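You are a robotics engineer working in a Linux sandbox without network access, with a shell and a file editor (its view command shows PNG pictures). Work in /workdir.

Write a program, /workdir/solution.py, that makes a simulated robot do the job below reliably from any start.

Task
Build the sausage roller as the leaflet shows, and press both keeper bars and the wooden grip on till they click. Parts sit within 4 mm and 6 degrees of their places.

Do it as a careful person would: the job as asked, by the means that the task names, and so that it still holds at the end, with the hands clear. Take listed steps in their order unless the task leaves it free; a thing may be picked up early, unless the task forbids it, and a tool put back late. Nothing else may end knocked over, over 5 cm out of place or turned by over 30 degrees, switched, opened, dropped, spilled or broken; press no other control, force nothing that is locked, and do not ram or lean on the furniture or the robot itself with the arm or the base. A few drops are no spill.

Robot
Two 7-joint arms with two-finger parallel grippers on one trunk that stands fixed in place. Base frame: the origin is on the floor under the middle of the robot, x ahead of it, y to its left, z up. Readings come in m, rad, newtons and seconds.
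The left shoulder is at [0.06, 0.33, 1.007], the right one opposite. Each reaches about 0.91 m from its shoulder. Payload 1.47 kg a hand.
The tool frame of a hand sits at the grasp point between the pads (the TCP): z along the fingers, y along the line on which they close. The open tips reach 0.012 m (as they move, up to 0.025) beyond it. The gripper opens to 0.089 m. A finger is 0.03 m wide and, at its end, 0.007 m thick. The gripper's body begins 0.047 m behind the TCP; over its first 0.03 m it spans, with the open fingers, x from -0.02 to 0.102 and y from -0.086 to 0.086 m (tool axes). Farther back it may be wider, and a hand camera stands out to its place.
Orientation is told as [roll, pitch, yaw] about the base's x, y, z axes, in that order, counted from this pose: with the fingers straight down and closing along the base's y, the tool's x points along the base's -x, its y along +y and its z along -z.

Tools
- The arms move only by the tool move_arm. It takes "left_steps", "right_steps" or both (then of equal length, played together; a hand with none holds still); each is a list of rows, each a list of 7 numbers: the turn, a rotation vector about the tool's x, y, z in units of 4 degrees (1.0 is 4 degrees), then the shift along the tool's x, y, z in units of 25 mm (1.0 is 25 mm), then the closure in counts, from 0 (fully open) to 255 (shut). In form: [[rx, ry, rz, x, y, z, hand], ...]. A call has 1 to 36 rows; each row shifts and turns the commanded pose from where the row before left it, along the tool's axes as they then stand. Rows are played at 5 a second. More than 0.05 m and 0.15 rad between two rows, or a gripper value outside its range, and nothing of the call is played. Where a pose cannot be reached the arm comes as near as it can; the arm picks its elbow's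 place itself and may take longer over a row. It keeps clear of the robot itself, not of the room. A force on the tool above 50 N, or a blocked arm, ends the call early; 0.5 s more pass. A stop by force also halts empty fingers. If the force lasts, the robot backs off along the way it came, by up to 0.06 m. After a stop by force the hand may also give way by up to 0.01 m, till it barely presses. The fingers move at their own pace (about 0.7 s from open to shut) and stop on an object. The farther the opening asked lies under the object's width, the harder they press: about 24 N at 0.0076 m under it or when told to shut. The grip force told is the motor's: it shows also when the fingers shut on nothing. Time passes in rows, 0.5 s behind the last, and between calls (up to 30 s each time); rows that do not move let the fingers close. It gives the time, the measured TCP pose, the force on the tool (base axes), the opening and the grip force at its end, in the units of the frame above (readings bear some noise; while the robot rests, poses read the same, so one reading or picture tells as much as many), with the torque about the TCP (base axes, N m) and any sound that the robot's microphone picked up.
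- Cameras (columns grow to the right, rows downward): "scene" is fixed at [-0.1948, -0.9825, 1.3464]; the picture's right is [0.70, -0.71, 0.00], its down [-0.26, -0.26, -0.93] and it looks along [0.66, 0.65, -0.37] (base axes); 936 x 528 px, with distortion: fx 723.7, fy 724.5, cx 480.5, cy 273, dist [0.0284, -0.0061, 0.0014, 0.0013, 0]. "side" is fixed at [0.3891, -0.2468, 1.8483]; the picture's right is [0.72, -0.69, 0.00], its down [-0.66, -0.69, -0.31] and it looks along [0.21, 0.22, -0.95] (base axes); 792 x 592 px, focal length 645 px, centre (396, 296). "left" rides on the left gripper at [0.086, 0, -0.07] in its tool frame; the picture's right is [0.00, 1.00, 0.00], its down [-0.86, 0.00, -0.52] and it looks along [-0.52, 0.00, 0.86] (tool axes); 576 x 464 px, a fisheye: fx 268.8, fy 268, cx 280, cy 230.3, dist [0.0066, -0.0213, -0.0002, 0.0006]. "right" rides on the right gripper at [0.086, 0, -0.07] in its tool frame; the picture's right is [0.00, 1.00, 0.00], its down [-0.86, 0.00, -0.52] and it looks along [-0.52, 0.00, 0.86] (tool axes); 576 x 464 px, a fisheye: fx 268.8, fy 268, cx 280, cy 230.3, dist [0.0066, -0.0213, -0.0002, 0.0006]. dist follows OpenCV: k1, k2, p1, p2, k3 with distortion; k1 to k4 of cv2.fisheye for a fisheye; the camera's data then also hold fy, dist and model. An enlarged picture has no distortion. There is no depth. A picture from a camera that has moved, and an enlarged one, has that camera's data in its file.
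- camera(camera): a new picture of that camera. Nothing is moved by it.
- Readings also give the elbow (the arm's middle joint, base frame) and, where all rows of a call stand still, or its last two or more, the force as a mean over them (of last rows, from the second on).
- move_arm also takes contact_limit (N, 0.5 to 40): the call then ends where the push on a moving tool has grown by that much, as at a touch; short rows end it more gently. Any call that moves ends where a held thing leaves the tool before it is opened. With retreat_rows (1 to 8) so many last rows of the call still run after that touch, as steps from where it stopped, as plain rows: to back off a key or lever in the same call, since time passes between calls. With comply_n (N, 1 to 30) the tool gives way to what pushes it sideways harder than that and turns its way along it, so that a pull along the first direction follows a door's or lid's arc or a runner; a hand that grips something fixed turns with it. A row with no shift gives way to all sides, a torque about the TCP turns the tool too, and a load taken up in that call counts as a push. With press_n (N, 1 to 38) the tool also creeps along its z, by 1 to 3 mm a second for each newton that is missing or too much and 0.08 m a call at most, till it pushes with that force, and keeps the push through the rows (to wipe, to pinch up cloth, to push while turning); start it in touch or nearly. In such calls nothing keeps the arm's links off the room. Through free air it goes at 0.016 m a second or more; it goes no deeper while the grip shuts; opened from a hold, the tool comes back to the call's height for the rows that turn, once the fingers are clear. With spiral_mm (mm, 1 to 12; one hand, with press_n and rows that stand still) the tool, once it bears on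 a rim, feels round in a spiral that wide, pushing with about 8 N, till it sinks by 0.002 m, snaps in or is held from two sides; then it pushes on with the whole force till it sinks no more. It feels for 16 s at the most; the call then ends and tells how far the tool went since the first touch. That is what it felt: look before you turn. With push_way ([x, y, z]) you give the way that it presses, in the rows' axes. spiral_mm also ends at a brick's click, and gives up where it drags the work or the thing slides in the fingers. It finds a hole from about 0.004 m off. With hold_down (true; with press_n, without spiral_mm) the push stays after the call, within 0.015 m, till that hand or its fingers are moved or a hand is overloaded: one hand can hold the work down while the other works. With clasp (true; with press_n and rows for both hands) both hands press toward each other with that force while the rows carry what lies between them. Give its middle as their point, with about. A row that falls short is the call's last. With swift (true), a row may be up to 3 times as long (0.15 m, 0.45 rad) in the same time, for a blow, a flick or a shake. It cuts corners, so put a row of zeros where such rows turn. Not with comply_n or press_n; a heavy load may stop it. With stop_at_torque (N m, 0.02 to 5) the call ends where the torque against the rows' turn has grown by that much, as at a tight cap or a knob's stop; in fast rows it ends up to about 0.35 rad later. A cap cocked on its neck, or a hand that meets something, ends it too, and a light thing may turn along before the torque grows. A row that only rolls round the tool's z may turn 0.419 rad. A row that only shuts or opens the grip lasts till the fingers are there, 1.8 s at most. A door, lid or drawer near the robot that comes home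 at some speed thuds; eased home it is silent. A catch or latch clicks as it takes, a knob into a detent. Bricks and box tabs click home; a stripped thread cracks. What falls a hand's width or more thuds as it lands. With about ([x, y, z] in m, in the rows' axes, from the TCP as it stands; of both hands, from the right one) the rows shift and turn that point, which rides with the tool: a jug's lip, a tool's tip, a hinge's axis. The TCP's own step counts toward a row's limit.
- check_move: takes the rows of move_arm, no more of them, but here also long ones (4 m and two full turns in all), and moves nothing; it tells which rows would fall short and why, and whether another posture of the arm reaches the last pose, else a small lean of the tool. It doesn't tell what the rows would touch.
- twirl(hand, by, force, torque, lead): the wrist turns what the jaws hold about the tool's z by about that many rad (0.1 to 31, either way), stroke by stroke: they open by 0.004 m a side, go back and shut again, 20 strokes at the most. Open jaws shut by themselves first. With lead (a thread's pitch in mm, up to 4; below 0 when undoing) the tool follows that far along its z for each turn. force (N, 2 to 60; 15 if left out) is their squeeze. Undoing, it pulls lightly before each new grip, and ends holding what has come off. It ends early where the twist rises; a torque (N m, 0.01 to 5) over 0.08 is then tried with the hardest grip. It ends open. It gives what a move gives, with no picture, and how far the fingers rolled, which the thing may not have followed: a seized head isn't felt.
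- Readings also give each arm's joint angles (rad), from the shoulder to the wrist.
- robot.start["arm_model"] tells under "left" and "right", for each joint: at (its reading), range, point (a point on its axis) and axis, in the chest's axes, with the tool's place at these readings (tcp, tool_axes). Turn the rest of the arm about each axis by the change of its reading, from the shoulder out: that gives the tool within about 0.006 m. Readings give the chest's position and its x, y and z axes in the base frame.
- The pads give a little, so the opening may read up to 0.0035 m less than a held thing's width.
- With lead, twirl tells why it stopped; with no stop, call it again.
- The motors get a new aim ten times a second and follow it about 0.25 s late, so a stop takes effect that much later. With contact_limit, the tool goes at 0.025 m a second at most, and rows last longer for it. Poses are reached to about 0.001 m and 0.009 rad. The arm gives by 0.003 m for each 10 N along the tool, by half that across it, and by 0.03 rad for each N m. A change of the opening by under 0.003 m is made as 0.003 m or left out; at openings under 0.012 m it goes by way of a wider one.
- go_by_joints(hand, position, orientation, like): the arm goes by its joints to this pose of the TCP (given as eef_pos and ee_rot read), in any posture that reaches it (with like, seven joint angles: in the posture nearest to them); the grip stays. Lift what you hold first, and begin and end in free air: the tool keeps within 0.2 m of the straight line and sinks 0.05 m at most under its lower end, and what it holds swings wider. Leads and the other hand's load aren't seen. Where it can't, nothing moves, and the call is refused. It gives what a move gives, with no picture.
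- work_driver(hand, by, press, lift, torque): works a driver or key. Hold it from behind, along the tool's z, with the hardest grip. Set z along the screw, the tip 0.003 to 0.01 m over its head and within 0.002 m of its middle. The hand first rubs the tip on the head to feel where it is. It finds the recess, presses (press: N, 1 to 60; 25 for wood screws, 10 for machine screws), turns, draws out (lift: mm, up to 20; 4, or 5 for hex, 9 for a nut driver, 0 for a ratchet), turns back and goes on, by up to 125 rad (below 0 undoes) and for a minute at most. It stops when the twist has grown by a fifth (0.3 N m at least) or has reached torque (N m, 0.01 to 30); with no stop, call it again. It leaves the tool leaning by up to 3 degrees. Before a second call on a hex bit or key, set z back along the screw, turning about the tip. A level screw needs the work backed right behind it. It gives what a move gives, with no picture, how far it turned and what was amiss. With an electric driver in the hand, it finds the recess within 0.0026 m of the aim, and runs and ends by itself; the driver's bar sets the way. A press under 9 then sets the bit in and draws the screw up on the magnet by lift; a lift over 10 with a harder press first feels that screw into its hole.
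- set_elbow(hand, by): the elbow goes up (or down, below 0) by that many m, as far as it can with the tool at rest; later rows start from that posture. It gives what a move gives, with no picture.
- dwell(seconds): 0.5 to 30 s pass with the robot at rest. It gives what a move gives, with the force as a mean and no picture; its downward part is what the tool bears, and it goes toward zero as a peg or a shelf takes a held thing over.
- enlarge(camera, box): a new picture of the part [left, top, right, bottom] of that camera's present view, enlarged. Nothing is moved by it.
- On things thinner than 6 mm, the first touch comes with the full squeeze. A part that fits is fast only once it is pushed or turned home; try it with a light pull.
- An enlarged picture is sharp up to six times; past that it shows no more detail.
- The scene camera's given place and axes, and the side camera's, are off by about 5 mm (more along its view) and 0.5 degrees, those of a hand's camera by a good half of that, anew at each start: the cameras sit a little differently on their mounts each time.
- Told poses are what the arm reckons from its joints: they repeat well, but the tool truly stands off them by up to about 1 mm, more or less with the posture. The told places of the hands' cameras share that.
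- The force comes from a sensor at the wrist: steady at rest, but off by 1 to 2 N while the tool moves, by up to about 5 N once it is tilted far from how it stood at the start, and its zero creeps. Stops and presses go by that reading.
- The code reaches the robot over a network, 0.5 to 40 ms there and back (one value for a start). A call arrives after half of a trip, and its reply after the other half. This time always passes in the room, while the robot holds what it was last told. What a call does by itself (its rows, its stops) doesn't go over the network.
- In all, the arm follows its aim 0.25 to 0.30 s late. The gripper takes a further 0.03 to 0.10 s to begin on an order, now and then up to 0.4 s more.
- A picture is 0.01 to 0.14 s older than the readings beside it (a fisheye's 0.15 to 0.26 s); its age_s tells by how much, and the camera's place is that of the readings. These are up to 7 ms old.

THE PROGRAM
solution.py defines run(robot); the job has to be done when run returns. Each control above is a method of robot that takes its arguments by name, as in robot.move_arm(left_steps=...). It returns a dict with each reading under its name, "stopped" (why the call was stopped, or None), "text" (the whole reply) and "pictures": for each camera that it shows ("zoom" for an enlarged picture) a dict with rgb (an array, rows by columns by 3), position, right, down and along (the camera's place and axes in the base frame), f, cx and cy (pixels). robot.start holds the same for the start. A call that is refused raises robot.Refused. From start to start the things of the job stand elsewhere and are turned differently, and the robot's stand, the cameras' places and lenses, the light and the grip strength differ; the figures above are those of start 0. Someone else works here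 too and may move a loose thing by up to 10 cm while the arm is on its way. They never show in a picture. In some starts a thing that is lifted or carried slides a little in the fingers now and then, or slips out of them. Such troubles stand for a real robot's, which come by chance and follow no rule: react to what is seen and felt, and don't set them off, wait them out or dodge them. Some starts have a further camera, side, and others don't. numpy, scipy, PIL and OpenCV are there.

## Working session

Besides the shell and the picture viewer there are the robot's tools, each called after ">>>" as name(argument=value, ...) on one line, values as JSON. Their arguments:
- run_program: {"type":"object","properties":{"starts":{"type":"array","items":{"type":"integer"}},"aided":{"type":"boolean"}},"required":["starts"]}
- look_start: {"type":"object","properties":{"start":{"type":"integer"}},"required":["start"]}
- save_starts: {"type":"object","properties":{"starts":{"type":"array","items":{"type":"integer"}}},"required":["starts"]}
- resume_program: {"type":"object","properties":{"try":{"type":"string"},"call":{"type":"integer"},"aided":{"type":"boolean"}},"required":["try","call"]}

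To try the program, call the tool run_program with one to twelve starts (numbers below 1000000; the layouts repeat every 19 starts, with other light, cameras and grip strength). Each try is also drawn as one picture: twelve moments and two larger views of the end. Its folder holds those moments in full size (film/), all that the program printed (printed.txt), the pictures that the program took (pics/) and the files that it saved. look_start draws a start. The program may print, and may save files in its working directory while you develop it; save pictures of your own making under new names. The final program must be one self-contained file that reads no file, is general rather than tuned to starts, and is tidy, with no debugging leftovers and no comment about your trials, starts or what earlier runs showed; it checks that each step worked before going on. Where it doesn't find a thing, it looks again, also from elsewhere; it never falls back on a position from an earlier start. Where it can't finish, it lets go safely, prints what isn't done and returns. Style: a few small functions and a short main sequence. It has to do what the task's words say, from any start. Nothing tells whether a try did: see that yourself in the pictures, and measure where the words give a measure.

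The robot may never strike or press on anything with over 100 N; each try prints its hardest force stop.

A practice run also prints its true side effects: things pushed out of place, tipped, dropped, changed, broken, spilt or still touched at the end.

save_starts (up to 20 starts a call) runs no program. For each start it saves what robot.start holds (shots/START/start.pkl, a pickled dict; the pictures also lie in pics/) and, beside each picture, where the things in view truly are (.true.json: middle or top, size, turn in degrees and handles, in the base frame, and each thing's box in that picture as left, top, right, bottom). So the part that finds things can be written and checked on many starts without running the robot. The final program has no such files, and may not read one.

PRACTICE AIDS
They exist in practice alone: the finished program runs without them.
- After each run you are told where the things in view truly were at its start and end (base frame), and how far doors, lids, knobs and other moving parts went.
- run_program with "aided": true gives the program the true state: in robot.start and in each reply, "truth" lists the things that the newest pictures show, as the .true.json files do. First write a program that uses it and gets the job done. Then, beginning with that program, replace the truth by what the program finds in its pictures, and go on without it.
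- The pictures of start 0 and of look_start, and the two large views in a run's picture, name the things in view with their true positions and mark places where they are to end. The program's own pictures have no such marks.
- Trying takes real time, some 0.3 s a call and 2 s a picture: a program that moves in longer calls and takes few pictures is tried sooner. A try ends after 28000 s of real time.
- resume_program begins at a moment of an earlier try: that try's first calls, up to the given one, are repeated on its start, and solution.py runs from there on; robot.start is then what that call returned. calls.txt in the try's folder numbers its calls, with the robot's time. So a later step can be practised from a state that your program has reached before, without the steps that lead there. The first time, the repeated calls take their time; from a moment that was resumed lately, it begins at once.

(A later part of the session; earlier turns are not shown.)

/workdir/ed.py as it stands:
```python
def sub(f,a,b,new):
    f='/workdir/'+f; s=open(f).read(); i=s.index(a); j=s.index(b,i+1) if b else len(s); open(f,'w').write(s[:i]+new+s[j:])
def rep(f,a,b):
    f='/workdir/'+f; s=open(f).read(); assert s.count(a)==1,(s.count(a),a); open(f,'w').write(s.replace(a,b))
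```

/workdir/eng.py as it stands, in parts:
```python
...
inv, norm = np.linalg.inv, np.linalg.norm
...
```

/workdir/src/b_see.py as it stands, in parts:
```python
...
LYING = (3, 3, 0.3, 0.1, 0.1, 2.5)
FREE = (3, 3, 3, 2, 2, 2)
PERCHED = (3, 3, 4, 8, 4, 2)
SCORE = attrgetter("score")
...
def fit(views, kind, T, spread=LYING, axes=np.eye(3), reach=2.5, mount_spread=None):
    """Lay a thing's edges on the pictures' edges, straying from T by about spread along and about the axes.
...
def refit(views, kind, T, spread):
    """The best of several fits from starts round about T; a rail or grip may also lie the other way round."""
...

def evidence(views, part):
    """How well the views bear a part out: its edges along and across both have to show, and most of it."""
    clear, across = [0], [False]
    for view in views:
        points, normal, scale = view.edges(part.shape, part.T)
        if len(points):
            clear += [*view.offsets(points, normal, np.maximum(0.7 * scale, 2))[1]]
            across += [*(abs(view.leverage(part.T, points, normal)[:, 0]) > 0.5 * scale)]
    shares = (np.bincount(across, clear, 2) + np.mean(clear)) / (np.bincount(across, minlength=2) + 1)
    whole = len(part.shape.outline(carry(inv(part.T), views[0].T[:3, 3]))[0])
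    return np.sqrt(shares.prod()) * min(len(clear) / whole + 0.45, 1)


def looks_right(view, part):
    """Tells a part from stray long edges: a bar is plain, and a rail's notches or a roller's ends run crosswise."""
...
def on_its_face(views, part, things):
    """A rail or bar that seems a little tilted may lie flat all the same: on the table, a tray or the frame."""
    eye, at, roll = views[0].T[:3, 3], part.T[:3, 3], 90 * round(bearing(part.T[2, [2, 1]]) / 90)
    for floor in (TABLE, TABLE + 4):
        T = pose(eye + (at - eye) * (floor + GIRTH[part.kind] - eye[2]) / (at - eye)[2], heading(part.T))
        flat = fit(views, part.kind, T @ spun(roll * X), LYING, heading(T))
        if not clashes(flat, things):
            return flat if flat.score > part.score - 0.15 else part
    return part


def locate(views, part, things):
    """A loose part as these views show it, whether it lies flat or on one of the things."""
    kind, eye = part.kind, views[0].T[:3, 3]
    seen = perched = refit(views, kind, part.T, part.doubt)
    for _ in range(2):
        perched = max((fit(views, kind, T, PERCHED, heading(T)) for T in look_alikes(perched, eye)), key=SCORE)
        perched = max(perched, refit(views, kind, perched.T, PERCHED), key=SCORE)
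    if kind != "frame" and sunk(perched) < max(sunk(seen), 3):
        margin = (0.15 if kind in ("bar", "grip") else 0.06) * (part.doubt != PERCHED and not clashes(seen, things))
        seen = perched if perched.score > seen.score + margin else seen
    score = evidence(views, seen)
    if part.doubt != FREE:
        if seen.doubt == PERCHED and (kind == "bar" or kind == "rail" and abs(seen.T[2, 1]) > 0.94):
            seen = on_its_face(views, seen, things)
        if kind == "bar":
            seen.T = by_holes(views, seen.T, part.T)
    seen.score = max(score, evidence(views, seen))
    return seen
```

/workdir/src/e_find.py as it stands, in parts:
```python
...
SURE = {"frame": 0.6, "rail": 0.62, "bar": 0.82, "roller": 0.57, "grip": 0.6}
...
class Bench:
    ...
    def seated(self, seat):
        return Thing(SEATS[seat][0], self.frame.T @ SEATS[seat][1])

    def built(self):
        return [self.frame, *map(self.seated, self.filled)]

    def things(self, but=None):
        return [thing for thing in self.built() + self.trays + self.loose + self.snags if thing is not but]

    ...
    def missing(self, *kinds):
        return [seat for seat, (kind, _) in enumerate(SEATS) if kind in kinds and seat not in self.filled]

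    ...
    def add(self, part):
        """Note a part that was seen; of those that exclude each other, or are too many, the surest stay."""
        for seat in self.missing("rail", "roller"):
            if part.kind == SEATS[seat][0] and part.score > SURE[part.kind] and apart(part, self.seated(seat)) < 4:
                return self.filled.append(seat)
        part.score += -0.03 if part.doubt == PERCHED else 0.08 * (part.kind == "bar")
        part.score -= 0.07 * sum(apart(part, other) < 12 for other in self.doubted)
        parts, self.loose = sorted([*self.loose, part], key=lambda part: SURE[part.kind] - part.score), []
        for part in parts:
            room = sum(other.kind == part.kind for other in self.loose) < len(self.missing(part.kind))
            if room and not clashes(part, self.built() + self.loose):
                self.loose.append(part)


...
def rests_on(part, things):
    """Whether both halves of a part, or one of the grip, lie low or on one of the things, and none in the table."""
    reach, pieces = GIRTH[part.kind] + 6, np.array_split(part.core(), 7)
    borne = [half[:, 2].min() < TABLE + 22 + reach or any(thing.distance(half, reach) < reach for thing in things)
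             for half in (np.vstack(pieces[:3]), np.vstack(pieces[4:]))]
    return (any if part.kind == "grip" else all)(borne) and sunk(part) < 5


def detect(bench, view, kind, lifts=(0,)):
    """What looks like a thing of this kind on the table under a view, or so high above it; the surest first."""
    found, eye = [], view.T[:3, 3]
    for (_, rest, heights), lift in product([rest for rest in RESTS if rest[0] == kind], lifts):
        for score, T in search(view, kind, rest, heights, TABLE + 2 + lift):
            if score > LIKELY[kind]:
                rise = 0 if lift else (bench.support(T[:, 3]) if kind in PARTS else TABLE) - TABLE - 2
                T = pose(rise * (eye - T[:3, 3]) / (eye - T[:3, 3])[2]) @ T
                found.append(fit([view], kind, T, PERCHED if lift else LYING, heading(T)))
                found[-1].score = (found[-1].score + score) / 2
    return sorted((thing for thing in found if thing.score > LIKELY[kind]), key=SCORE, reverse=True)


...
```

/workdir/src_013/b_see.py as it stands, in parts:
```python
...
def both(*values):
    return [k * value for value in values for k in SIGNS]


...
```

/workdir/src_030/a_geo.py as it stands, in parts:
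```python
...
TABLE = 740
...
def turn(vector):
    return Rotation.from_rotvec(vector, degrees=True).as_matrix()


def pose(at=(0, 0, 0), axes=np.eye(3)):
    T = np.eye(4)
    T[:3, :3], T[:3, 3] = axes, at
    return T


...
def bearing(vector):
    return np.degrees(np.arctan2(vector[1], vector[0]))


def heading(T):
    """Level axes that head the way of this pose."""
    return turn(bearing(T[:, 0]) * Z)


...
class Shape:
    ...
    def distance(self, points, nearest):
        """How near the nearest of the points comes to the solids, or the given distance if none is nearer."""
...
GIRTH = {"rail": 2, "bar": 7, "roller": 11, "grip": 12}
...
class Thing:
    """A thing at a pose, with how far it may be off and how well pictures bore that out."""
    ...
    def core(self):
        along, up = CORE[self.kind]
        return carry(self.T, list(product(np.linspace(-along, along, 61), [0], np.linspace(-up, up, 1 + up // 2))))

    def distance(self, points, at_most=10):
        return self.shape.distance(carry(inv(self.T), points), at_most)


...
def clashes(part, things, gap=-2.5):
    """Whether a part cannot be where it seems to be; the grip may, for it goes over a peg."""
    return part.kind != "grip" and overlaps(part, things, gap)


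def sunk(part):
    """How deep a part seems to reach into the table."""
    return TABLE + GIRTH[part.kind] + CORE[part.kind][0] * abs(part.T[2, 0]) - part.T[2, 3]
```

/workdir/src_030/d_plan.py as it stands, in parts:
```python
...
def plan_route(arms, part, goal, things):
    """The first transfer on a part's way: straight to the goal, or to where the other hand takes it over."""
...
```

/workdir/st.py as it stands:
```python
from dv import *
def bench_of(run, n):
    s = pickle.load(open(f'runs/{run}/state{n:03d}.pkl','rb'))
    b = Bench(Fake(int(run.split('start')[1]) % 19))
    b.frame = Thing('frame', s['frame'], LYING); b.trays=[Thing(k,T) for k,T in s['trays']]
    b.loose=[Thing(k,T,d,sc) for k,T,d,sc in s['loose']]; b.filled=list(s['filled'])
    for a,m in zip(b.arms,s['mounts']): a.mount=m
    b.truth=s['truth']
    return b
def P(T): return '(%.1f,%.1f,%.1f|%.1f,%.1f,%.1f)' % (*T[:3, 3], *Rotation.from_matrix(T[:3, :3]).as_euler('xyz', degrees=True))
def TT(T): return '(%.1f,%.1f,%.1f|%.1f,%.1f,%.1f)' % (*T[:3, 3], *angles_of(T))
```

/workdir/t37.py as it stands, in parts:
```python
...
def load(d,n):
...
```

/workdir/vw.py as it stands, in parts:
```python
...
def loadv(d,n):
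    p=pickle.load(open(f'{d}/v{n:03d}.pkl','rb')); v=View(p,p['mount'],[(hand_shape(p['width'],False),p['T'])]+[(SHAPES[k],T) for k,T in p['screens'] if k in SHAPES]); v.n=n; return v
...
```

```bash
cd /workdir && cat > p.py <<'EOF'
from ed import *
rep('src/b_see.py', '''def evidence(views, part):''', '''def leaning(part, eye):
    """Poses on the same line in the picture, with one end down on the table and the other up on something."""
    ray = part.T[:3, 3] - eye
    normal = np.cross(ray, part.T[:3, 0])
    for angle, along in product(both(14, 26), (0, *both(12))):
        T = pose(part.T[:3, 3], turn(angle * normal / norm(normal)) @ part.T[:3, :3]) @ pose(along * X)
        yield pose((sunk(Thing(part.kind, T)) + 2) * ray / ray[2]) @ T


def evidence(views, part):''')
rep('src/b_see.py', '''    score = evidence(views, seen)
    if part.doubt != FREE:
''', '''    score = evidence(views, seen)
    if part.doubt != FREE:
        if kind == "roller" and score < 0.68:
            steep = max((fit(views, kind, T, PERCHED, heading(T)) for T in leaning(seen, eye)), key=SCORE)
            steep = refit(views, kind, steep.T, PERCHED)
            seen = steep if evidence(views, steep) > 0.7 else seen
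''')
EOF
python p.py && export OMP_NUM_THREADS=1 && awk 'length>120' src/*.py; cat > t81.py <<'EOF'
from st import *
from vw import loadv
d='runs/033_start119'; b=bench_of('033_start119',329)
b.loose=[p for p in b.loose if p.kind!='roller']
true=Thing('roller',pose([716,-148,779],turn(76*Z)@turn(-21*Y)))
p=plan_route(b.arms,true,b.seated(b.missing('roller')[0]).T,b.things()); print('plan',p and (p.cost,p.arm.side,TT(p.take),p.opening), rests_on(true,b.things()), clashes(true,b.built()))
fits=pickle.load(open(d+'/fits.pkl','rb')); t=time.time(); n=0
for ns,k,T0,T in fits:
    near=norm((T0-true.T)[:2,3]/[30,45])<1 and abs(T0[1,0])>0.85
    if k=='roller' and len(ns)==1 and 236<ns[0] and (near or 250<ns[0]<330 and abs(T0[1,3])<260):
        v=loadv(d,ns[0]); n+=1
        r=locate([v],Thing(k,T0,LYING if T0[2,3]<756 else PERCHED),b.built()+b.trays)
        if near or r.score>0.6: print(ns,'NEAR'*near,P(T0),'was',P(T),'->',P(r.T),'%.2f'%r.score,looks_right(v,r),rests_on(r,b.things()))
print(n,(time.time()-t)/n)
EOF
timeout 400 python t81.py
```

```text
plan (np.float64(1.597253311019528), 'right', '(714.5,-154.1,795.3|0.0,21.0,-104.0)', 38) True False
Traceback (most recent call last):
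  File "/workdir/t81.py", line 13, in <module>
    if near or r.score>0.6: print(ns,'NEAR'*near,P(T0),'was',P(T),'->',P(r.T),'%.2f'%r.score,looks_right(v,r),rests_on(r,b.things()))
                                     ~~~~~~^~~~~
TypeError: can't multiply sequence by non-int of type 'numpy.bool'
```

```bash
cd /workdir && export OMP_NUM_THREADS=1 && sed -i "s/'NEAR'\*near/'NEAR'*bool(near)/" t81.py && timeout 400 python t81.py
```

```text
plan (np.float64(1.597253311019528), 'right', '(714.5,-154.1,795.3|0.0,21.0,-104.0)', 38) True False
[289] NEAR (709.6,-160.8,807.1|0.1,-3.4,76.1) was (709.2,-165.6,805.0|-8.2,-1.5,74.3) -> (714.4,-147.0,781.5|-9.4,-25.2,78.9) 0.71 True True
[384] NEAR (704.7,-158.5,791.6|0.0,0.3,81.3) was (708.5,-156.7,783.3|9.6,-2.5,77.6) -> (717.5,-144.2,774.1|11.7,-25.4,77.6) 0.77 True False
[493] NEAR (702.4,-153.9,794.7|0.0,-1.4,79.3) was (703.7,-159.0,796.5|-8.1,-5.7,81.9) -> (703.7,-159.0,796.5|-8.1,-5.7,81.9) 0.55 True False
[604] NEAR (711.2,-160.0,791.9|0.2,-5.3,77.3) was (713.0,-154.4,790.8|4.9,-15.6,76.0) -> (713.0,-154.4,790.8|4.9,-15.6,76.0) 0.72 True False
[701] NEAR (705.5,-163.4,801.2|0.0,1.0,78.9) was (710.1,-163.7,804.7|-3.7,-8.8,76.2) -> (717.1,-145.5,776.4|3.4,-23.6,77.4) 0.75 True True
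[809] NEAR (703.4,-161.6,804.6|-0.0,2.5,76.1) was (702.3,-165.7,801.6|-5.1,8.3,75.4) -> (717.1,-145.2,775.9|-1.4,-24.0,77.4) 0.77 True True
[907] NEAR (703.3,-161.1,807.3|0.0,-2.1,77.3) was (714.0,-146.2,775.9|-0.4,-23.6,79.6) -> (714.0,-146.2,775.9|-0.4,-23.6,79.6) 0.82 True True
[1027] NEAR (703.0,-162.1,792.3|0.1,-4.3,77.5) was (712.2,-149.1,775.4|-5.8,-22.8,80.0) -> (712.2,-149.1,775.4|-5.8,-22.8,80.0) 0.81 True True
[1088] NEAR (702.2,-164.7,807.9|0.0,-1.8,77.4) was (711.9,-149.7,776.1|-1.7,-22.4,80.1) -> (711.9,-149.7,776.1|-1.7,-22.4,80.1) 0.81 True True
[1179] NEAR (693.8,-166.9,802.4|0.2,6.8,84.4) was (695.4,-169.3,806.8|-9.9,9.7,83.7) -> (695.4,-169.3,806.8|-9.9,9.7,83.7) 0.66 False False
[1272] NEAR (698.2,-172.5,797.3|-0.0,-0.8,84.3) was (694.4,-169.9,804.6|4.6,8.6,83.1) -> (694.4,-169.9,804.6|4.6,8.6,83.1) 0.63 True False
41 2.485432712043204
```

```bash
cd /workdir && cat > p.py <<'EOF'
from ed import *
sub('src/b_see.py', 'def leaning', 'def evidence', '''def toward(eye, T, rise):
    """A pose moved along the line of sight till it is so much higher."""
    ray = T[:3, 3] - eye
    return pose(rise * ray / ray[2]) @ T


def leaning(part, eye):
    """Poses on the same line in the picture, with one end down on the table and the other up on something."""
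    normal = np.cross(part.T[:3, 3] - eye, part.T[:3, 0])
    for angle, along in product(both(14, 26), (0, *both(12))):
        T = pose(part.T[:3, 3], turn(angle * normal / norm(normal)) @ part.T[:3, :3]) @ pose(along * X)
        yield toward(eye, T, sunk(Thing(part.kind, T)) + 2)


''')
rep('src/b_see.py', '''    eye, at, roll = views[0].T[:3, 3], part.T[:3, 3], 90 * round(bearing(part.T[2, [2, 1]]) / 90)
    for floor in (TABLE, TABLE + 4):
        T = pose(eye + (at - eye) * (floor + GIRTH[part.kind] - eye[2]) / (at - eye)[2], heading(part.T))
''', '''    roll = 90 * round(bearing(part.T[2, [2, 1]]) / 90)
    for floor in (TABLE, TABLE + 4):
        T = toward(views[0].T[:3, 3], pose(part.T[:3, 3], heading(part.T)), floor + GIRTH[part.kind] - part.T[2, 3])
''')
rep('src/b_see.py', '''    seen.score = max(score, evidence(views, seen))
''', '''    seen.score = max(score, evidence(views, seen))
    if kind == "roller" and seen.doubt == PERCHED:
        seen.T = toward(eye, seen.T, np.clip(sunk(seen), 0, 8))
''')
rep('src/e_find.py', '''                T = pose(rise * (eye - T[:3, 3]) / (eye - T[:3, 3])[2]) @ T
''', '''                T = toward(eye, T, rise)
''')
rep('src/e_find.py', '''            if room and not clashes(part, self.built() + self.loose):
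''', '''            gap = -7 if part.doubt == PERCHED and part.score > SURE[part.kind] + 0.1 else -2.5
            if room and not clashes(part, self.built(), gap) and not clashes(part, self.loose):
''')
EOF
python p.py && export OMP_NUM_THREADS=1 && awk 'length>120' src/*.py; cat > t82.py <<'EOF'
from st import *
from vw import loadv
d='runs/033_start119'
true=Thing('roller',pose([716,-148,779],turn(76*Z)@turn(-21*Y)))
fits=pickle.load(open(d+'/fits.pkl','rb'))
for ns,k,T0,T in fits:
    if k=='roller' and len(ns)==1 and 236<ns[0] and norm((T0-true.T)[:2,3]/[30,45])<1 and abs(T0[1,0])>0.85:
        b=bench_of('033_start119',329); b.loose=[p for p in b.loose if p.kind!='roller']
        v=loadv(d,ns[0]); r=locate([v],Thing(k,T0,PERCHED),b.built()+b.trays); ok=looks_right(v,r) and rests_on(r,b.things())
        if ok: b.add(r)
        p=r in b.loose and plan_route(b.arms,r,b.seated(b.missing('roller')[0]).T,b.things(r))
        print(ns,P(r.T),'%.2f'%r.score,ok,'gap %.1f'%min(t.distance(r.core(),20) for t in b.built()),r in b.loose,p and '%.1f'%p.cost)
EOF
timeout 400 python t82.py; grep 'locate \[907\]\|locate \[1027\]' runs/033_start119/log.txt
```

```text
[289] (714.4,-147.0,781.5|-9.4,-25.2,78.9) 0.68 True gap 13.9 True 1.7
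[384] (716.1,-147.4,779.0|13.6,-24.3,77.4) 0.77 True gap 11.2 True 1.7
[493] (711.6,-149.1,787.3|2.8,-24.9,80.0) 0.71 False gap 20.0 False False
[604] (713.0,-154.4,790.8|4.9,-15.6,76.0) 0.72 False gap 18.8 False False
[701] (716.4,-147.1,778.5|-8.5,-23.9,77.4) 0.72 True gap 10.4 True 1.8
[809] (716.2,-147.1,778.6|-1.4,-24.0,77.4) 0.74 True gap 10.5 True 1.7
[907] (713.3,-147.8,778.2|-0.4,-23.6,79.6) 0.79 True gap 10.3 True 1.7
[1027] (711.6,-150.4,777.4|-5.8,-22.8,80.0) 0.78 True gap 10.0 True 1.7
[1088] (711.6,-150.2,776.9|-1.7,-22.4,80.1) 0.78 True gap 9.2 True 1.8
[1179] (695.4,-169.3,806.8|-9.9,9.7,83.7) 0.66 False gap 11.6 False False
[1272] (711.5,-151.0,777.8|18.8,-23.2,79.9) 0.80 True gap 10.9 True 1.8
    locate [907] roller (714.0,-146.2,775.9|-0.4,-23.6,79.6) from (703.3,-161.1,807.3|0.0,-2.1,77.3) 0.82 P
    locate [1027] roller (712.2,-149.1,775.4|-5.8,-22.8,80.0) from (703.0,-162.1,792.3|0.1,-4.3,77.5) 0.81 P
```

```bash
cd /workdir && cat build.sh && ./build.sh final && wc -l solution.py final_031.py && diff final_031.py solution.py | head -400; cat chk.py
```

```text
#!/bin/bash
cd /workdir; cat src/*.py > solution.py
[ "$1" = final ] || cat devtail.py $2 >> solution.py
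python -m py_compile solution.py && wc -l solution.py
1570 solution.py
  1570 solution.py
  1535 final_031.py
  3105 total
566a567,580
> def toward(eye, T, rise):
>     """A pose moved along the line of sight till it is so much higher."""
>     ray = T[:3, 3] - eye
>     return pose(rise * ray / ray[2]) @ T
> 
> 
> def leaning(part, eye):
>     """Poses on the same line in the picture, with one end down on the table and the other up on something."""
>     normal = np.cross(part.T[:3, 3] - eye, part.T[:3, 0])
>     for angle, along in product(both(14, 26), (0, *both(12))):
>         T = pose(part.T[:3, 3], turn(angle * normal / norm(normal)) @ part.T[:3, :3]) @ pose(along * X)
>         yield toward(eye, T, sunk(Thing(part.kind, T)) + 2)
> 
> 
580,581c594,598
< def shows_cross_edges(view, part):
<     """Whether a rail's notches or a roller's ends show as edges that run the right way, as no stray long edge does."""
---
> def looks_right(view, part):
>     """Tells a part from stray long edges: a bar is plain, and a rail's notches or a roller's ends run crosswise."""
>     if part.kind == "bar":
>         shades = np.log(view.sample(view.pixels(part.core())[None])[0].sum(1))
>         return np.percentile(abs(np.diff(shades)), 85) < 0.1
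583c600
<     if part.kind not in ("rail", "roller") or not len(points):
---
>     if part.kind == "grip" or not len(points):
602,607c619,624
< def on_its_face(views, rail, things):
<     """A rail that seems a little tilted may lie flat all the same: on the table, or else on a tray or the frame."""
<     eye, at = views[0].T[:3, 3], rail.T[:3, 3]
<     for height in (TABLE + 2, TABLE + 6):
<         T = pose(eye + (at - eye) * (height - eye[2]) / (at - eye)[2], heading(rail.T))
<         flat = fit(views, "rail", T @ spun(np.copysign(90, rail.T[2, 1]) * X), LYING, heading(T))
---
> def on_its_face(views, part, things):
>     """A rail or bar that seems a little tilted may lie flat all the same: on the table, a tray or the frame."""
>     roll = 90 * round(bearing(part.T[2, [2, 1]]) / 90)
>     for floor in (TABLE, TABLE + 4):
>         T = toward(views[0].T[:3, 3], pose(part.T[:3, 3], heading(part.T)), floor + GIRTH[part.kind] - part.T[2, 3])
>         flat = fit(views, part.kind, T @ spun(roll * X), LYING, heading(T))
609,610c626,627
<             return flat if flat.score > rail.score - 0.15 else rail
<     return rail
---
>             return flat if flat.score > part.score - 0.15 else part
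>     return part
624,627c641,649
<     if kind == "bar" and part.doubt != FREE:
<         seen.T = by_holes(views, seen.T, part.T)
<     elif kind == "rail" and seen.doubt == PERCHED and abs(seen.T[2, 1]) > 0.94:
<         seen = on_its_face(views, seen, things)
---
>     if part.doubt != FREE:
>         if kind == "roller" and score < 0.68:
>             steep = max((fit(views, kind, T, PERCHED, heading(T)) for T in leaning(seen, eye)), key=SCORE)
>             steep = refit(views, kind, steep.T, PERCHED)
>             seen = steep if evidence(views, steep) > 0.7 else seen
>         if seen.doubt == PERCHED and (kind == "bar" or kind == "rail" and abs(seen.T[2, 1]) > 0.94):
>             seen = on_its_face(views, seen, things)
>         if kind == "bar":
>             seen.T = by_holes(views, seen.T, part.T)
628a651,652
>     if kind == "roller" and seen.doubt == PERCHED:
>         seen.T = toward(eye, seen.T, np.clip(sunk(seen), 0, 8))
952c976,977
<         self.frame, self.surveys, self.surveyed, self.drawn_near = None, 0, False, False
---
>         self.frame, self.surveyed, self.drawn_near = None, False, False
>         self.surveys = []  # How many seats were filled at each.
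989c1014,1015
<         part.score -= 0.03 * (part.doubt == PERCHED) + 0.07 * sum(apart(part, other) < 12 for other in self.doubted)
---
>         part.score += -0.03 if part.doubt == PERCHED else 0.08 * (part.kind == "bar")
>         part.score -= 0.07 * sum(apart(part, other) < 12 for other in self.doubted)
993c1019,1020
<             if room and not clashes(part, self.built() + self.loose):
---
>             gap = -7 if part.doubt == PERCHED and part.score > SURE[part.kind] + 0.1 else -2.5
>             if room and not clashes(part, self.built(), gap) and not clashes(part, self.loose):
1018c1045
<                 T = pose(rise * (eye - T[:3, 3]) / (eye - T[:3, 3])[2]) @ T
---
>                 T = toward(eye, T, rise)
1037c1064
<                     likely = part.score > SURE[kind] - 0.15 and shows_cross_edges(closer, part)
---
>                     likely = part.score > SURE[kind] - 0.15 and looks_right(closer, part)
1115c1142
<     others = [(arm, pose(50 * turn(137 * bench.surveys * Z) @ X) @ T) for arm, T in others]
---
>     others = [(arm, pose(50 * turn(137 * len(bench.surveys) * Z) @ X) @ T) for arm, T in others]
1126c1153,1154
<     bench.surveys, bench.surveyed = bench.surveys + 1, True
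---
>     bench.surveys.append(len(bench.filled))
>     bench.surveyed = True
1274,1276c1302,1304
< def tips_on(spot, axes):
<     """The tool pose that sets the lowest corner of the shut fingers on a spot."""
<     return pose(spot, axes) @ pose([14 * np.sign(axes[2, 0].round(2)), 0, -tip_of(0)])
---
> def tips_on(spot, axes, corner=True):
>     """The tool pose that sets the lowest corner of the shut fingers, or else the middle of their end, on a spot."""
>     return pose(spot, axes) @ pose([14 * corner * np.sign(axes[2, 0].round(2)), 0, -tip_of(0)])
1290,1292c1318,1325
<     """Draw a part along under the tips of the shut fingers."""
<     top = raised(part.T, GIRTH[part.kind] + 3)[:3, 3]
<     poses = np.array([tips_on(top, pointing(0, lean, yaw)) for lean, yaw in product((0, 20, 40), range(0, 360, 20))])
---
>     """Draw a part along under the tips of the shut fingers. Sideways a round one rolls, half as far as they go."""
>     top, rolls = raised(part.T, GIRTH[part.kind] + 3)[:3, 3], part.kind in ("roller", "grip")
>     if rolls:
>         along, across, _ = heading(part.T).T
>         lag = np.clip(way @ across, -20, 20) * across
>         top, way = top - lag / 2, way @ along * along + 2 * lag
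>     poses = np.array([tips_on(top, pointing(0, lean, yaw), not rolls)
>                       for lean, yaw in product((0, 20, 40), range(0, 360, 20))])
1311c1344,1346
<         let_go(arm, arm.width + 5)
---
>         arm.open_to(arm.width + 3)
>         arm.play([], rest=10)  # A roller comes to rest between the fingers.
>         let_go(arm, arm.width + 4)
1468,1469c1503,1504
<     if not parts:
<         raise Trouble(f"no {kind} was found")
---
>     if not parts or parts[0].score < SURE[parts[0].kind] and bench.surveys[-1] != len(bench.filled):
>         raise Trouble(f"no {kind} was found for sure")
"""Measures true end poses (mm, deg) against the seats. Rows: frame, 2 rails, 5 rollers, 2 bars, grip."""
import sys, numpy as np
for line in sys.stdin:
    if not line.strip(): continue
    name, rest = line.split(':')
    rows = [np.array(r.split(), float) for r in rest.split(';')]
    f = rows[0]; a = np.radians(f[3]); R = np.array([[np.cos(a), np.sin(a)], [-np.sin(a), np.cos(a)]])
    loc = [np.r_[R @ (r[:2] - f[:2]) + [25.5, 0], r[2], r[3] - f[3]] for r in rows[1:]]
    seats = [([(-82, 0, 765), (82, 0, 765)], 90)] * 2 + [([(0, y, 776) for y in range(-80, 81, 40)], 0)] * 5 + [([(-82, 0, 792), (82, 0, 792)], 0)] * 2 + [([(130, 0, 779)], None)]
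    used, worst, turn = set(), 0, 0
    for p, (s, yaw) in zip(loc, seats):
        d = np.linalg.norm(np.array(s) - p[:3], axis=1); used.add(s[d.argmin()]); worst = max(worst, d.min())
        if yaw is not None: turn = max(turn, abs((p[3] - yaw + 90) % 180 - 90))
    print(name, 'seats', len(used), 'worst mm %.1f' % worst, 'worst deg %.0f' % turn)
```

>>> run_program(starts=[125,126,129,133,134,143])

```text
start 125: the program ran to its end; ended at 637 s after 384 calls; force stops 0; side effects: none; picture: runs/034_start125/film.png
truly, at the start (base frame, m): sausage roller frame middle [0.64, 0.033, 0.767], turned -93.0 degrees; notched side rail middle [0.671, 0.478, 0.764], turned -2.0 degrees; notched side rail middle [0.67, 0.433, 0.764], turned -2.0 degrees; steel roller middle [0.566, -0.238, 0.755], turned -94.0 degrees; steel roller middle [0.618, -0.242, 0.755], turned -94.0 degrees; steel roller middle [0.67, -0.246, 0.755], turned -94.0 degrees; steel roller middle [0.721, -0.25, 0.755], turned -94.0 degrees; steel roller middle [0.773, -0.254, 0.755], turned -94.0 degrees; black keeper bar middle [0.668, 0.388, 0.751], turned -92.0 degrees; black keeper bar middle [0.667, 0.343, 0.751], turned -92.0 degrees; wooden roller grip middle [0.581, 0.296, 0.758], turned 130.0 degrees; roller rail tray middle [0.668, 0.385, 0.751], turned -92.0 degrees
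truly, at the end (base frame, m): sausage roller frame middle [0.64, 0.033, 0.767], turned -93.0 degrees; notched side rail middle [0.644, 0.141, 0.765], turned -3.0 degrees; notched side rail middle [0.637, -0.024, 0.765], turned -2.0 degrees; steel roller middle [0.72, 0.055, 0.776], turned -93.0 degrees; steel roller middle [0.68, 0.056, 0.776], turned -92.0 degrees; steel roller middle [0.64, 0.059, 0.776], turned -93.0 degrees; steel roller middle [0.6, 0.06, 0.776], turned -93.0 degrees; steel roller middle [0.56, 0.062, 0.776], turned -93.0 degrees; black keeper bar middle [0.644, 0.14, 0.792], turned -93.0 degrees; black keeper bar middle [0.637, -0.024, 0.792], turned -93.0 degrees; wooden roller grip middle [0.635, -0.072, 0.779], turned 16.0 degrees; roller rail tray middle [0.668, 0.383, 0.751], turned -92.0 degrees; roller tray middle [0.675, -0.247, 0.747], turned -94.0 degrees
The sausage roller is built.

start 126: the program ran to its end; ended at 663 s after 414 calls; force stops 0; side effects: none; picture: runs/034_start126/film.png
truly, at the start (base frame, m): sausage roller frame middle [0.7, -0.058, 0.767], turned -85.0 degrees; notched side rail middle [0.719, 0.359, 0.764], turned -2.0 degrees; notched side rail middle [0.717, 0.314, 0.764], turned -2.0 degrees; steel roller middle [0.613, -0.392, 0.755], turned -86.0 degrees; steel roller middle [0.665, -0.389, 0.755], turned -86.0 degrees; steel roller middle [0.717, -0.385, 0.755], turned -86.0 degrees; steel roller middle [0.769, -0.382, 0.755], turned -86.0 degrees; steel roller middle [0.821, -0.379, 0.755], turned -86.0 degrees; black keeper bar middle [0.716, 0.269, 0.751], turned -92.0 degrees; black keeper bar middle [0.714, 0.224, 0.751], turned -92.0 degrees; wooden roller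 grip middle [0.749, 0.177, 0.757], turned 69.0 degrees; roller tray middle [0.717, -0.385, 0.747], turned -86.0 degrees
truly, at the end (base frame, m): sausage roller frame middle [0.7, -0.058, 0.767], turned -85.0 degrees; notched side rail middle [0.691, 0.049, 0.765], turned 5.0 degrees; notched side rail middle [0.705, -0.114, 0.765], turned 5.0 degrees; steel roller middle [0.778, -0.025, 0.776], turned 95.0 degrees; steel roller middle [0.738, -0.028, 0.776], turned 95.0 degrees; steel roller middle [0.698, -0.032, 0.776], turned 95.0 degrees; steel roller middle [0.658, -0.035, 0.776], turned 95.0 degrees; steel roller middle [0.619, -0.039, 0.776], turned 95.0 degrees; black keeper bar middle [0.691, 0.049, 0.792], turned -85.0 degrees; black keeper bar middle [0.705, -0.114, 0.792], turned -85.0 degrees; wooden roller grip middle [0.709, -0.162, 0.779], turned -75.0 degrees; roller tray middle [0.719, -0.385, 0.747], turned -86.0 degrees; roller rail tray middle [0.716, 0.267, 0.751], turned -92.0 degrees; small grease cup middle [0.72, 0.188, 0.607], turned -90.0 degrees
The sausage roller is built.

start 129: the program ran to its end; ended at 1049 s after 541 calls; force stops 0; side effects: none; picture: runs/034_start129/film.png
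truly, at the start (base frame, m): sausage roller frame middle [0.655, -0.025, 0.767], turned -89.0 degrees; notched side rail middle [0.645, 0.393, 0.764], turned 7.0 degrees; notched side rail middle [0.65, 0.348, 0.764], turned 7.0 degrees; steel roller middle [0.558, -0.349, 0.755], turned -84.0 degrees; steel roller middle [0.609, -0.343, 0.755], turned -84.0 degrees; steel roller middle [0.661, -0.337, 0.755], turned -84.0 degrees; steel roller middle [0.713, -0.331, 0.755], turned -84.0 degrees; steel roller middle [0.904, -0.36, 0.751], turned -90.0 degrees; black keeper bar middle [0.656, 0.303, 0.751], turned -83.0 degrees; black keeper bar middle [0.661, 0.259, 0.751], turned -83.0 degrees; wooden roller grip middle [0.592, 0.212, 0.757], turned 122.0 degrees; roller rail tray middle [0.656, 0.3, 0.751], turned -83.0 degrees; roller tray middle [0.661, -0.337, 0.747], turned -84.0 degrees
truly, at the end (base frame, m): sausage roller frame middle [0.656, -0.025, 0.767], turned -89.0 degrees; notched side rail middle [0.656, -0.081, 0.765], turned 1.0 degrees; notched side rail middle [0.654, 0.083, 0.765], turned -179.0 degrees; steel roller middle [0.735, 0.002, 0.776], turned 91.0 degrees; steel roller middle [0.696, 0.001, 0.776], turned -89.0 degrees; steel roller middle [0.656, 0.001, 0.776], turned 91.0 degrees; steel roller middle [0.615, 0.001, 0.776], turned 91.0 degrees; steel roller middle [0.576, 0.0, 0.776], turned 91.0 degrees; black keeper bar middle [0.656, -0.081, 0.792], turned -89.0 degrees; black keeper bar middle [0.654, 0.083, 0.792], turned -89.0 degrees; wooden roller grip middle [0.657, -0.129, 0.779], turned -108.0 degrees; roller tray middle [0.658, -0.337, 0.747], turned -84.0 degrees; roller rail tray middle [0.656, 0.3, 0.751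], turned -83.0 degrees
Looking again: the left arm did not arrive (stopped in row 5 (left hand): the held thing left the tool; the commanded pose is now the measured one)
Looking again: the right arm did not arrive (stopped in row 4 (right hand): the held thing left the tool; the commanded pose is now the measured one)
Looking again: the right arm did not arrive (stopped in row 10 (right hand): the held thing left the tool; the commanded pose is now the measured one)
The sausage roller is built.

start 133: the program ran to its end; ended at 616 s after 374 calls; force stops 0; side effects: none; picture: runs/034_start133/film.png
truly, at the start (base frame, m): sausage roller frame middle [0.663, 0.014, 0.767], turned -101.0 degrees; notched side rail middle [0.64, 0.432, 0.764], turned 0.0 degrees; notched side rail middle [0.64, 0.387, 0.764], turned 0.0 degrees; steel roller middle [0.559, -0.356, 0.755], turned -82.0 degrees; steel roller middle [0.611, -0.349, 0.755], turned -82.0 degrees; steel roller middle [0.662, -0.341, 0.755], turned -82.0 degrees; steel roller middle [0.714, -0.334, 0.755], turned -82.0 degrees; steel roller middle [0.852, -0.415, 0.751], turned 78.0 degrees; black keeper bar middle [0.64, 0.342, 0.751], turned -90.0 degrees; black keeper bar middle [0.641, 0.297, 0.751], turned -90.0 degrees; wooden roller grip middle [0.618, 0.235, 0.758], turned 168.0 degrees; roller rail tray middle [0.64, 0.339, 0.751], turned -90.0 degrees
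truly, at the end (base frame, m): sausage roller frame middle [0.663, 0.014, 0.767], turned -101.0 degrees; notched side rail middle [0.652, -0.041, 0.765], turned -11.0 degrees; notched side rail middle [0.683, 0.12, 0.765], turned -11.0 degrees; steel roller middle [0.746, 0.025, 0.776], turned 80.0 degrees; steel roller middle [0.706, 0.033, 0.776], turned 79.0 degrees; steel roller middle [0.668, 0.04, 0.776], turned 79.0 degrees; steel roller middle [0.629, 0.048, 0.776], turned 79.0 degrees; steel roller middle [0.589, 0.055, 0.776], turned 79.0 degrees; black keeper bar middle [0.653, -0.041, 0.792], turned -101.0 degrees; black keeper bar middle [0.683, 0.12, 0.792], turned -101.0 degrees; wooden roller grip middle [0.644, -0.088, 0.779], turned 19.0 degrees; roller rail tray middle [0.64, 0.338, 0.751], turned -90.0 degrees; roller tray middle [0.656, -0.342, 0.747], turned -82.0 degrees
The sausage roller is built.

start 134: the program ran to its end; ended at 747 s after 430 calls; force stops 0; side effects: none; picture: runs/034_start134/film.png
truly, at the start (base frame, m): sausage roller frame middle [0.651, 0.014, 0.767], turned 3.0 degrees; notched side rail middle [0.677, 0.405, 0.764], turned 1.0 degrees; notched side rail middle [0.678, 0.36, 0.764], turned 1.0 degrees; steel roller middle [0.556, -0.29, 0.755], turned -94.0 degrees; steel roller middle [0.608, -0.285, 0.755], turned -94.0 degrees; steel roller middle [0.66, -0.288, 0.755], turned -94.0 degrees; steel roller middle [0.712, -0.292, 0.755], turned -94.0 degrees; steel roller middle [0.882, -0.391, 0.751], turned 78.0 degrees; black keeper bar middle [0.678, 0.315, 0.751], turned -89.0 degrees; black keeper bar middle [0.679, 0.27, 0.751], turned -89.0 degrees; wooden roller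 grip middle [0.642, 0.207, 0.758], turned -13.0 degrees; roller rail tray middle [0.678, 0.312, 0.751], turned -89.0 degrees
truly, at the end (base frame, m): sausage roller frame middle [0.651, 0.014, 0.767], turned 3.0 degrees; notched side rail middle [0.707, 0.017, 0.765], turned -87.0 degrees; notched side rail middle [0.543, 0.009, 0.765], turned -87.0 degrees; steel roller middle [0.622, 0.092, 0.776], turned -177.0 degrees; steel roller middle [0.624, 0.053, 0.776], turned -177.0 degrees; steel roller middle [0.625, 0.013, 0.776], turned -177.0 degrees; steel roller middle [0.629, -0.027, 0.776], turned -177.0 degrees; steel roller middle [0.631, -0.066, 0.776], turned 3.0 degrees; black keeper bar middle [0.707, 0.017, 0.792], turned -177.0 degrees; black keeper bar middle [0.544, 0.008, 0.792], turned -177.0 degrees; wooden roller grip middle [0.755, 0.02, 0.779], turned 50.0 degrees; roller tray middle [0.662, -0.289, 0.747], turned -94.0 degrees; roller rail tray middle [0.678, 0.312, 0.751], turned -89.0 degrees
The sausage roller is built.

start 143: the program ran to its end; ended at 809 s after 439 calls; force stops 0; side effects: none; picture: runs/034_start143/film.png
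truly, at the start (base frame, m): sausage roller frame middle [0.685, -0.057, 0.767], turned 172.0 degrees; notched side rail middle [0.688, 0.367, 0.764], turned 3.0 degrees; notched side rail middle [0.69, 0.322, 0.764], turned 3.0 degrees; steel roller middle [0.621, -0.357, 0.755], turned -88.0 degrees; steel roller middle [0.673, -0.355, 0.755], turned -88.0 degrees; steel roller middle [0.725, -0.354, 0.755], turned -88.0 degrees; steel roller middle [0.777, -0.352, 0.755], turned -88.0 degrees; steel roller middle [0.829, -0.35, 0.755], turned -88.0 degrees; black keeper bar middle [0.692, 0.277, 0.751], turned -87.0 degrees; black keeper bar middle [0.694, 0.232, 0.751], turned -87.0 degrees; wooden roller grip middle [0.696, 0.184, 0.777], turned -87.0 degrees
truly, at the end (base frame, m): sausage roller frame middle [0.657, -0.055, 0.767], turned 173.0 degrees; notched side rail middle [0.763, -0.068, 0.765], turned -97.0 degrees; notched side rail middle [0.601, -0.048, 0.765], turned -97.0 degrees; steel roller middle [0.691, 0.021, 0.776], turned -7.0 degrees; steel roller middle [0.687, -0.018, 0.776], turned -7.0 degrees; steel roller middle [0.682, -0.057, 0.776], turned -7.0 degrees; steel roller middle [0.678, -0.097, 0.776], turned -7.0 degrees; steel roller middle [0.673, -0.137, 0.776], turned -7.0 degrees; black keeper bar middle [0.763, -0.068, 0.792], turned 173.0 degrees; black keeper bar middle [0.6, -0.048, 0.792], turned 173.0 degrees; wooden roller grip middle [0.553, -0.042, 0.779], turned -108.0 degrees; roller rail tray middle [0.692, 0.274, 0.751], turned -87.0 degrees; roller tray middle [0.726, -0.354, 0.747], turned -88.0 degrees; white spark electrode middle [0.72, 0.256, 0.613], turned -90.0 degrees; camp grill knob middle [0.72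, 0.375, 0.603], turned -90.0 degrees; camp grill knob middle [0.72, 0.311, 0.603], turned -90.0 degrees
The sausage roller is built.
```

```bash
cd /workdir && cp solution.py final_034.py && python chk.py <<'E'
125: 640 33 767 -93; 644 141 765 -3; 637 -24 765 -2; 720 55 776 -93; 680 56 776 -92; 640 59 776 -93; 600 60 776 -93; 560 62 776 -93; 644 140 792 -93; 637 -24 792 -93; 635 -72 779 16
126: 700 -58 767 -85; 691 49 765 5; 705 -114 765 5; 778 -25 776 95; 738 -28 776 95; 698 -32 776 95; 658 -35 776 95; 619 -39 776 95; 691 49 792 -85; 705 -114 792 -85; 709 -162 779 -75
129: 656 -25 767 -89; 656 -81 765 1; 654 83 765 -179; 735 2 776 91; 696 1 776 -89; 656 1 776 91; 615 1 776 91; 576 0 776 91; 656 -81 792 -89; 654 83 792 -89; 657 -129 779 -108
133: 663 14 767 -101; 652 -41 765 -11; 683 120 765 -11; 746 25 776 80; 706 33 776 79; 668 40 776 79; 629 48 776 79; 589 55 776 79; 653 -41 792 -101; 683 120 792 -101; 644 -88 779 19
134: 651 14 767 3; 707 17 765 -87; 543 9 765 -87; 622 92 776 -177; 624 53 776 -177; 625 13 776 -177; 629 -27 776 -177; 631 -66 776 3; 707 17 792 -177; 544 8 792 -177; 755 20 779 50
143: 657 -55 767 173; 763 -68 765 -97; 601 -48 765 -97; 691 21 776 -7; 687 -18 776 -7; 682 -57 776 -7; 678 -97 776 -7; 673 -137 776 -7; 763 -68 792 173; 600 -48 792 173; 553 -42 779 -108
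E
```

```text
125 seats 10 worst mm 1.8 worst deg 1
126 seats 10 worst mm 1.2 worst deg 0
129 seats 10 worst mm 1.3 worst deg 0
133 seats 10 worst mm 2.0 worst deg 1
134 seats 10 worst mm 1.8 worst deg 0
143 seats 10 worst mm 1.2 worst deg 0
```

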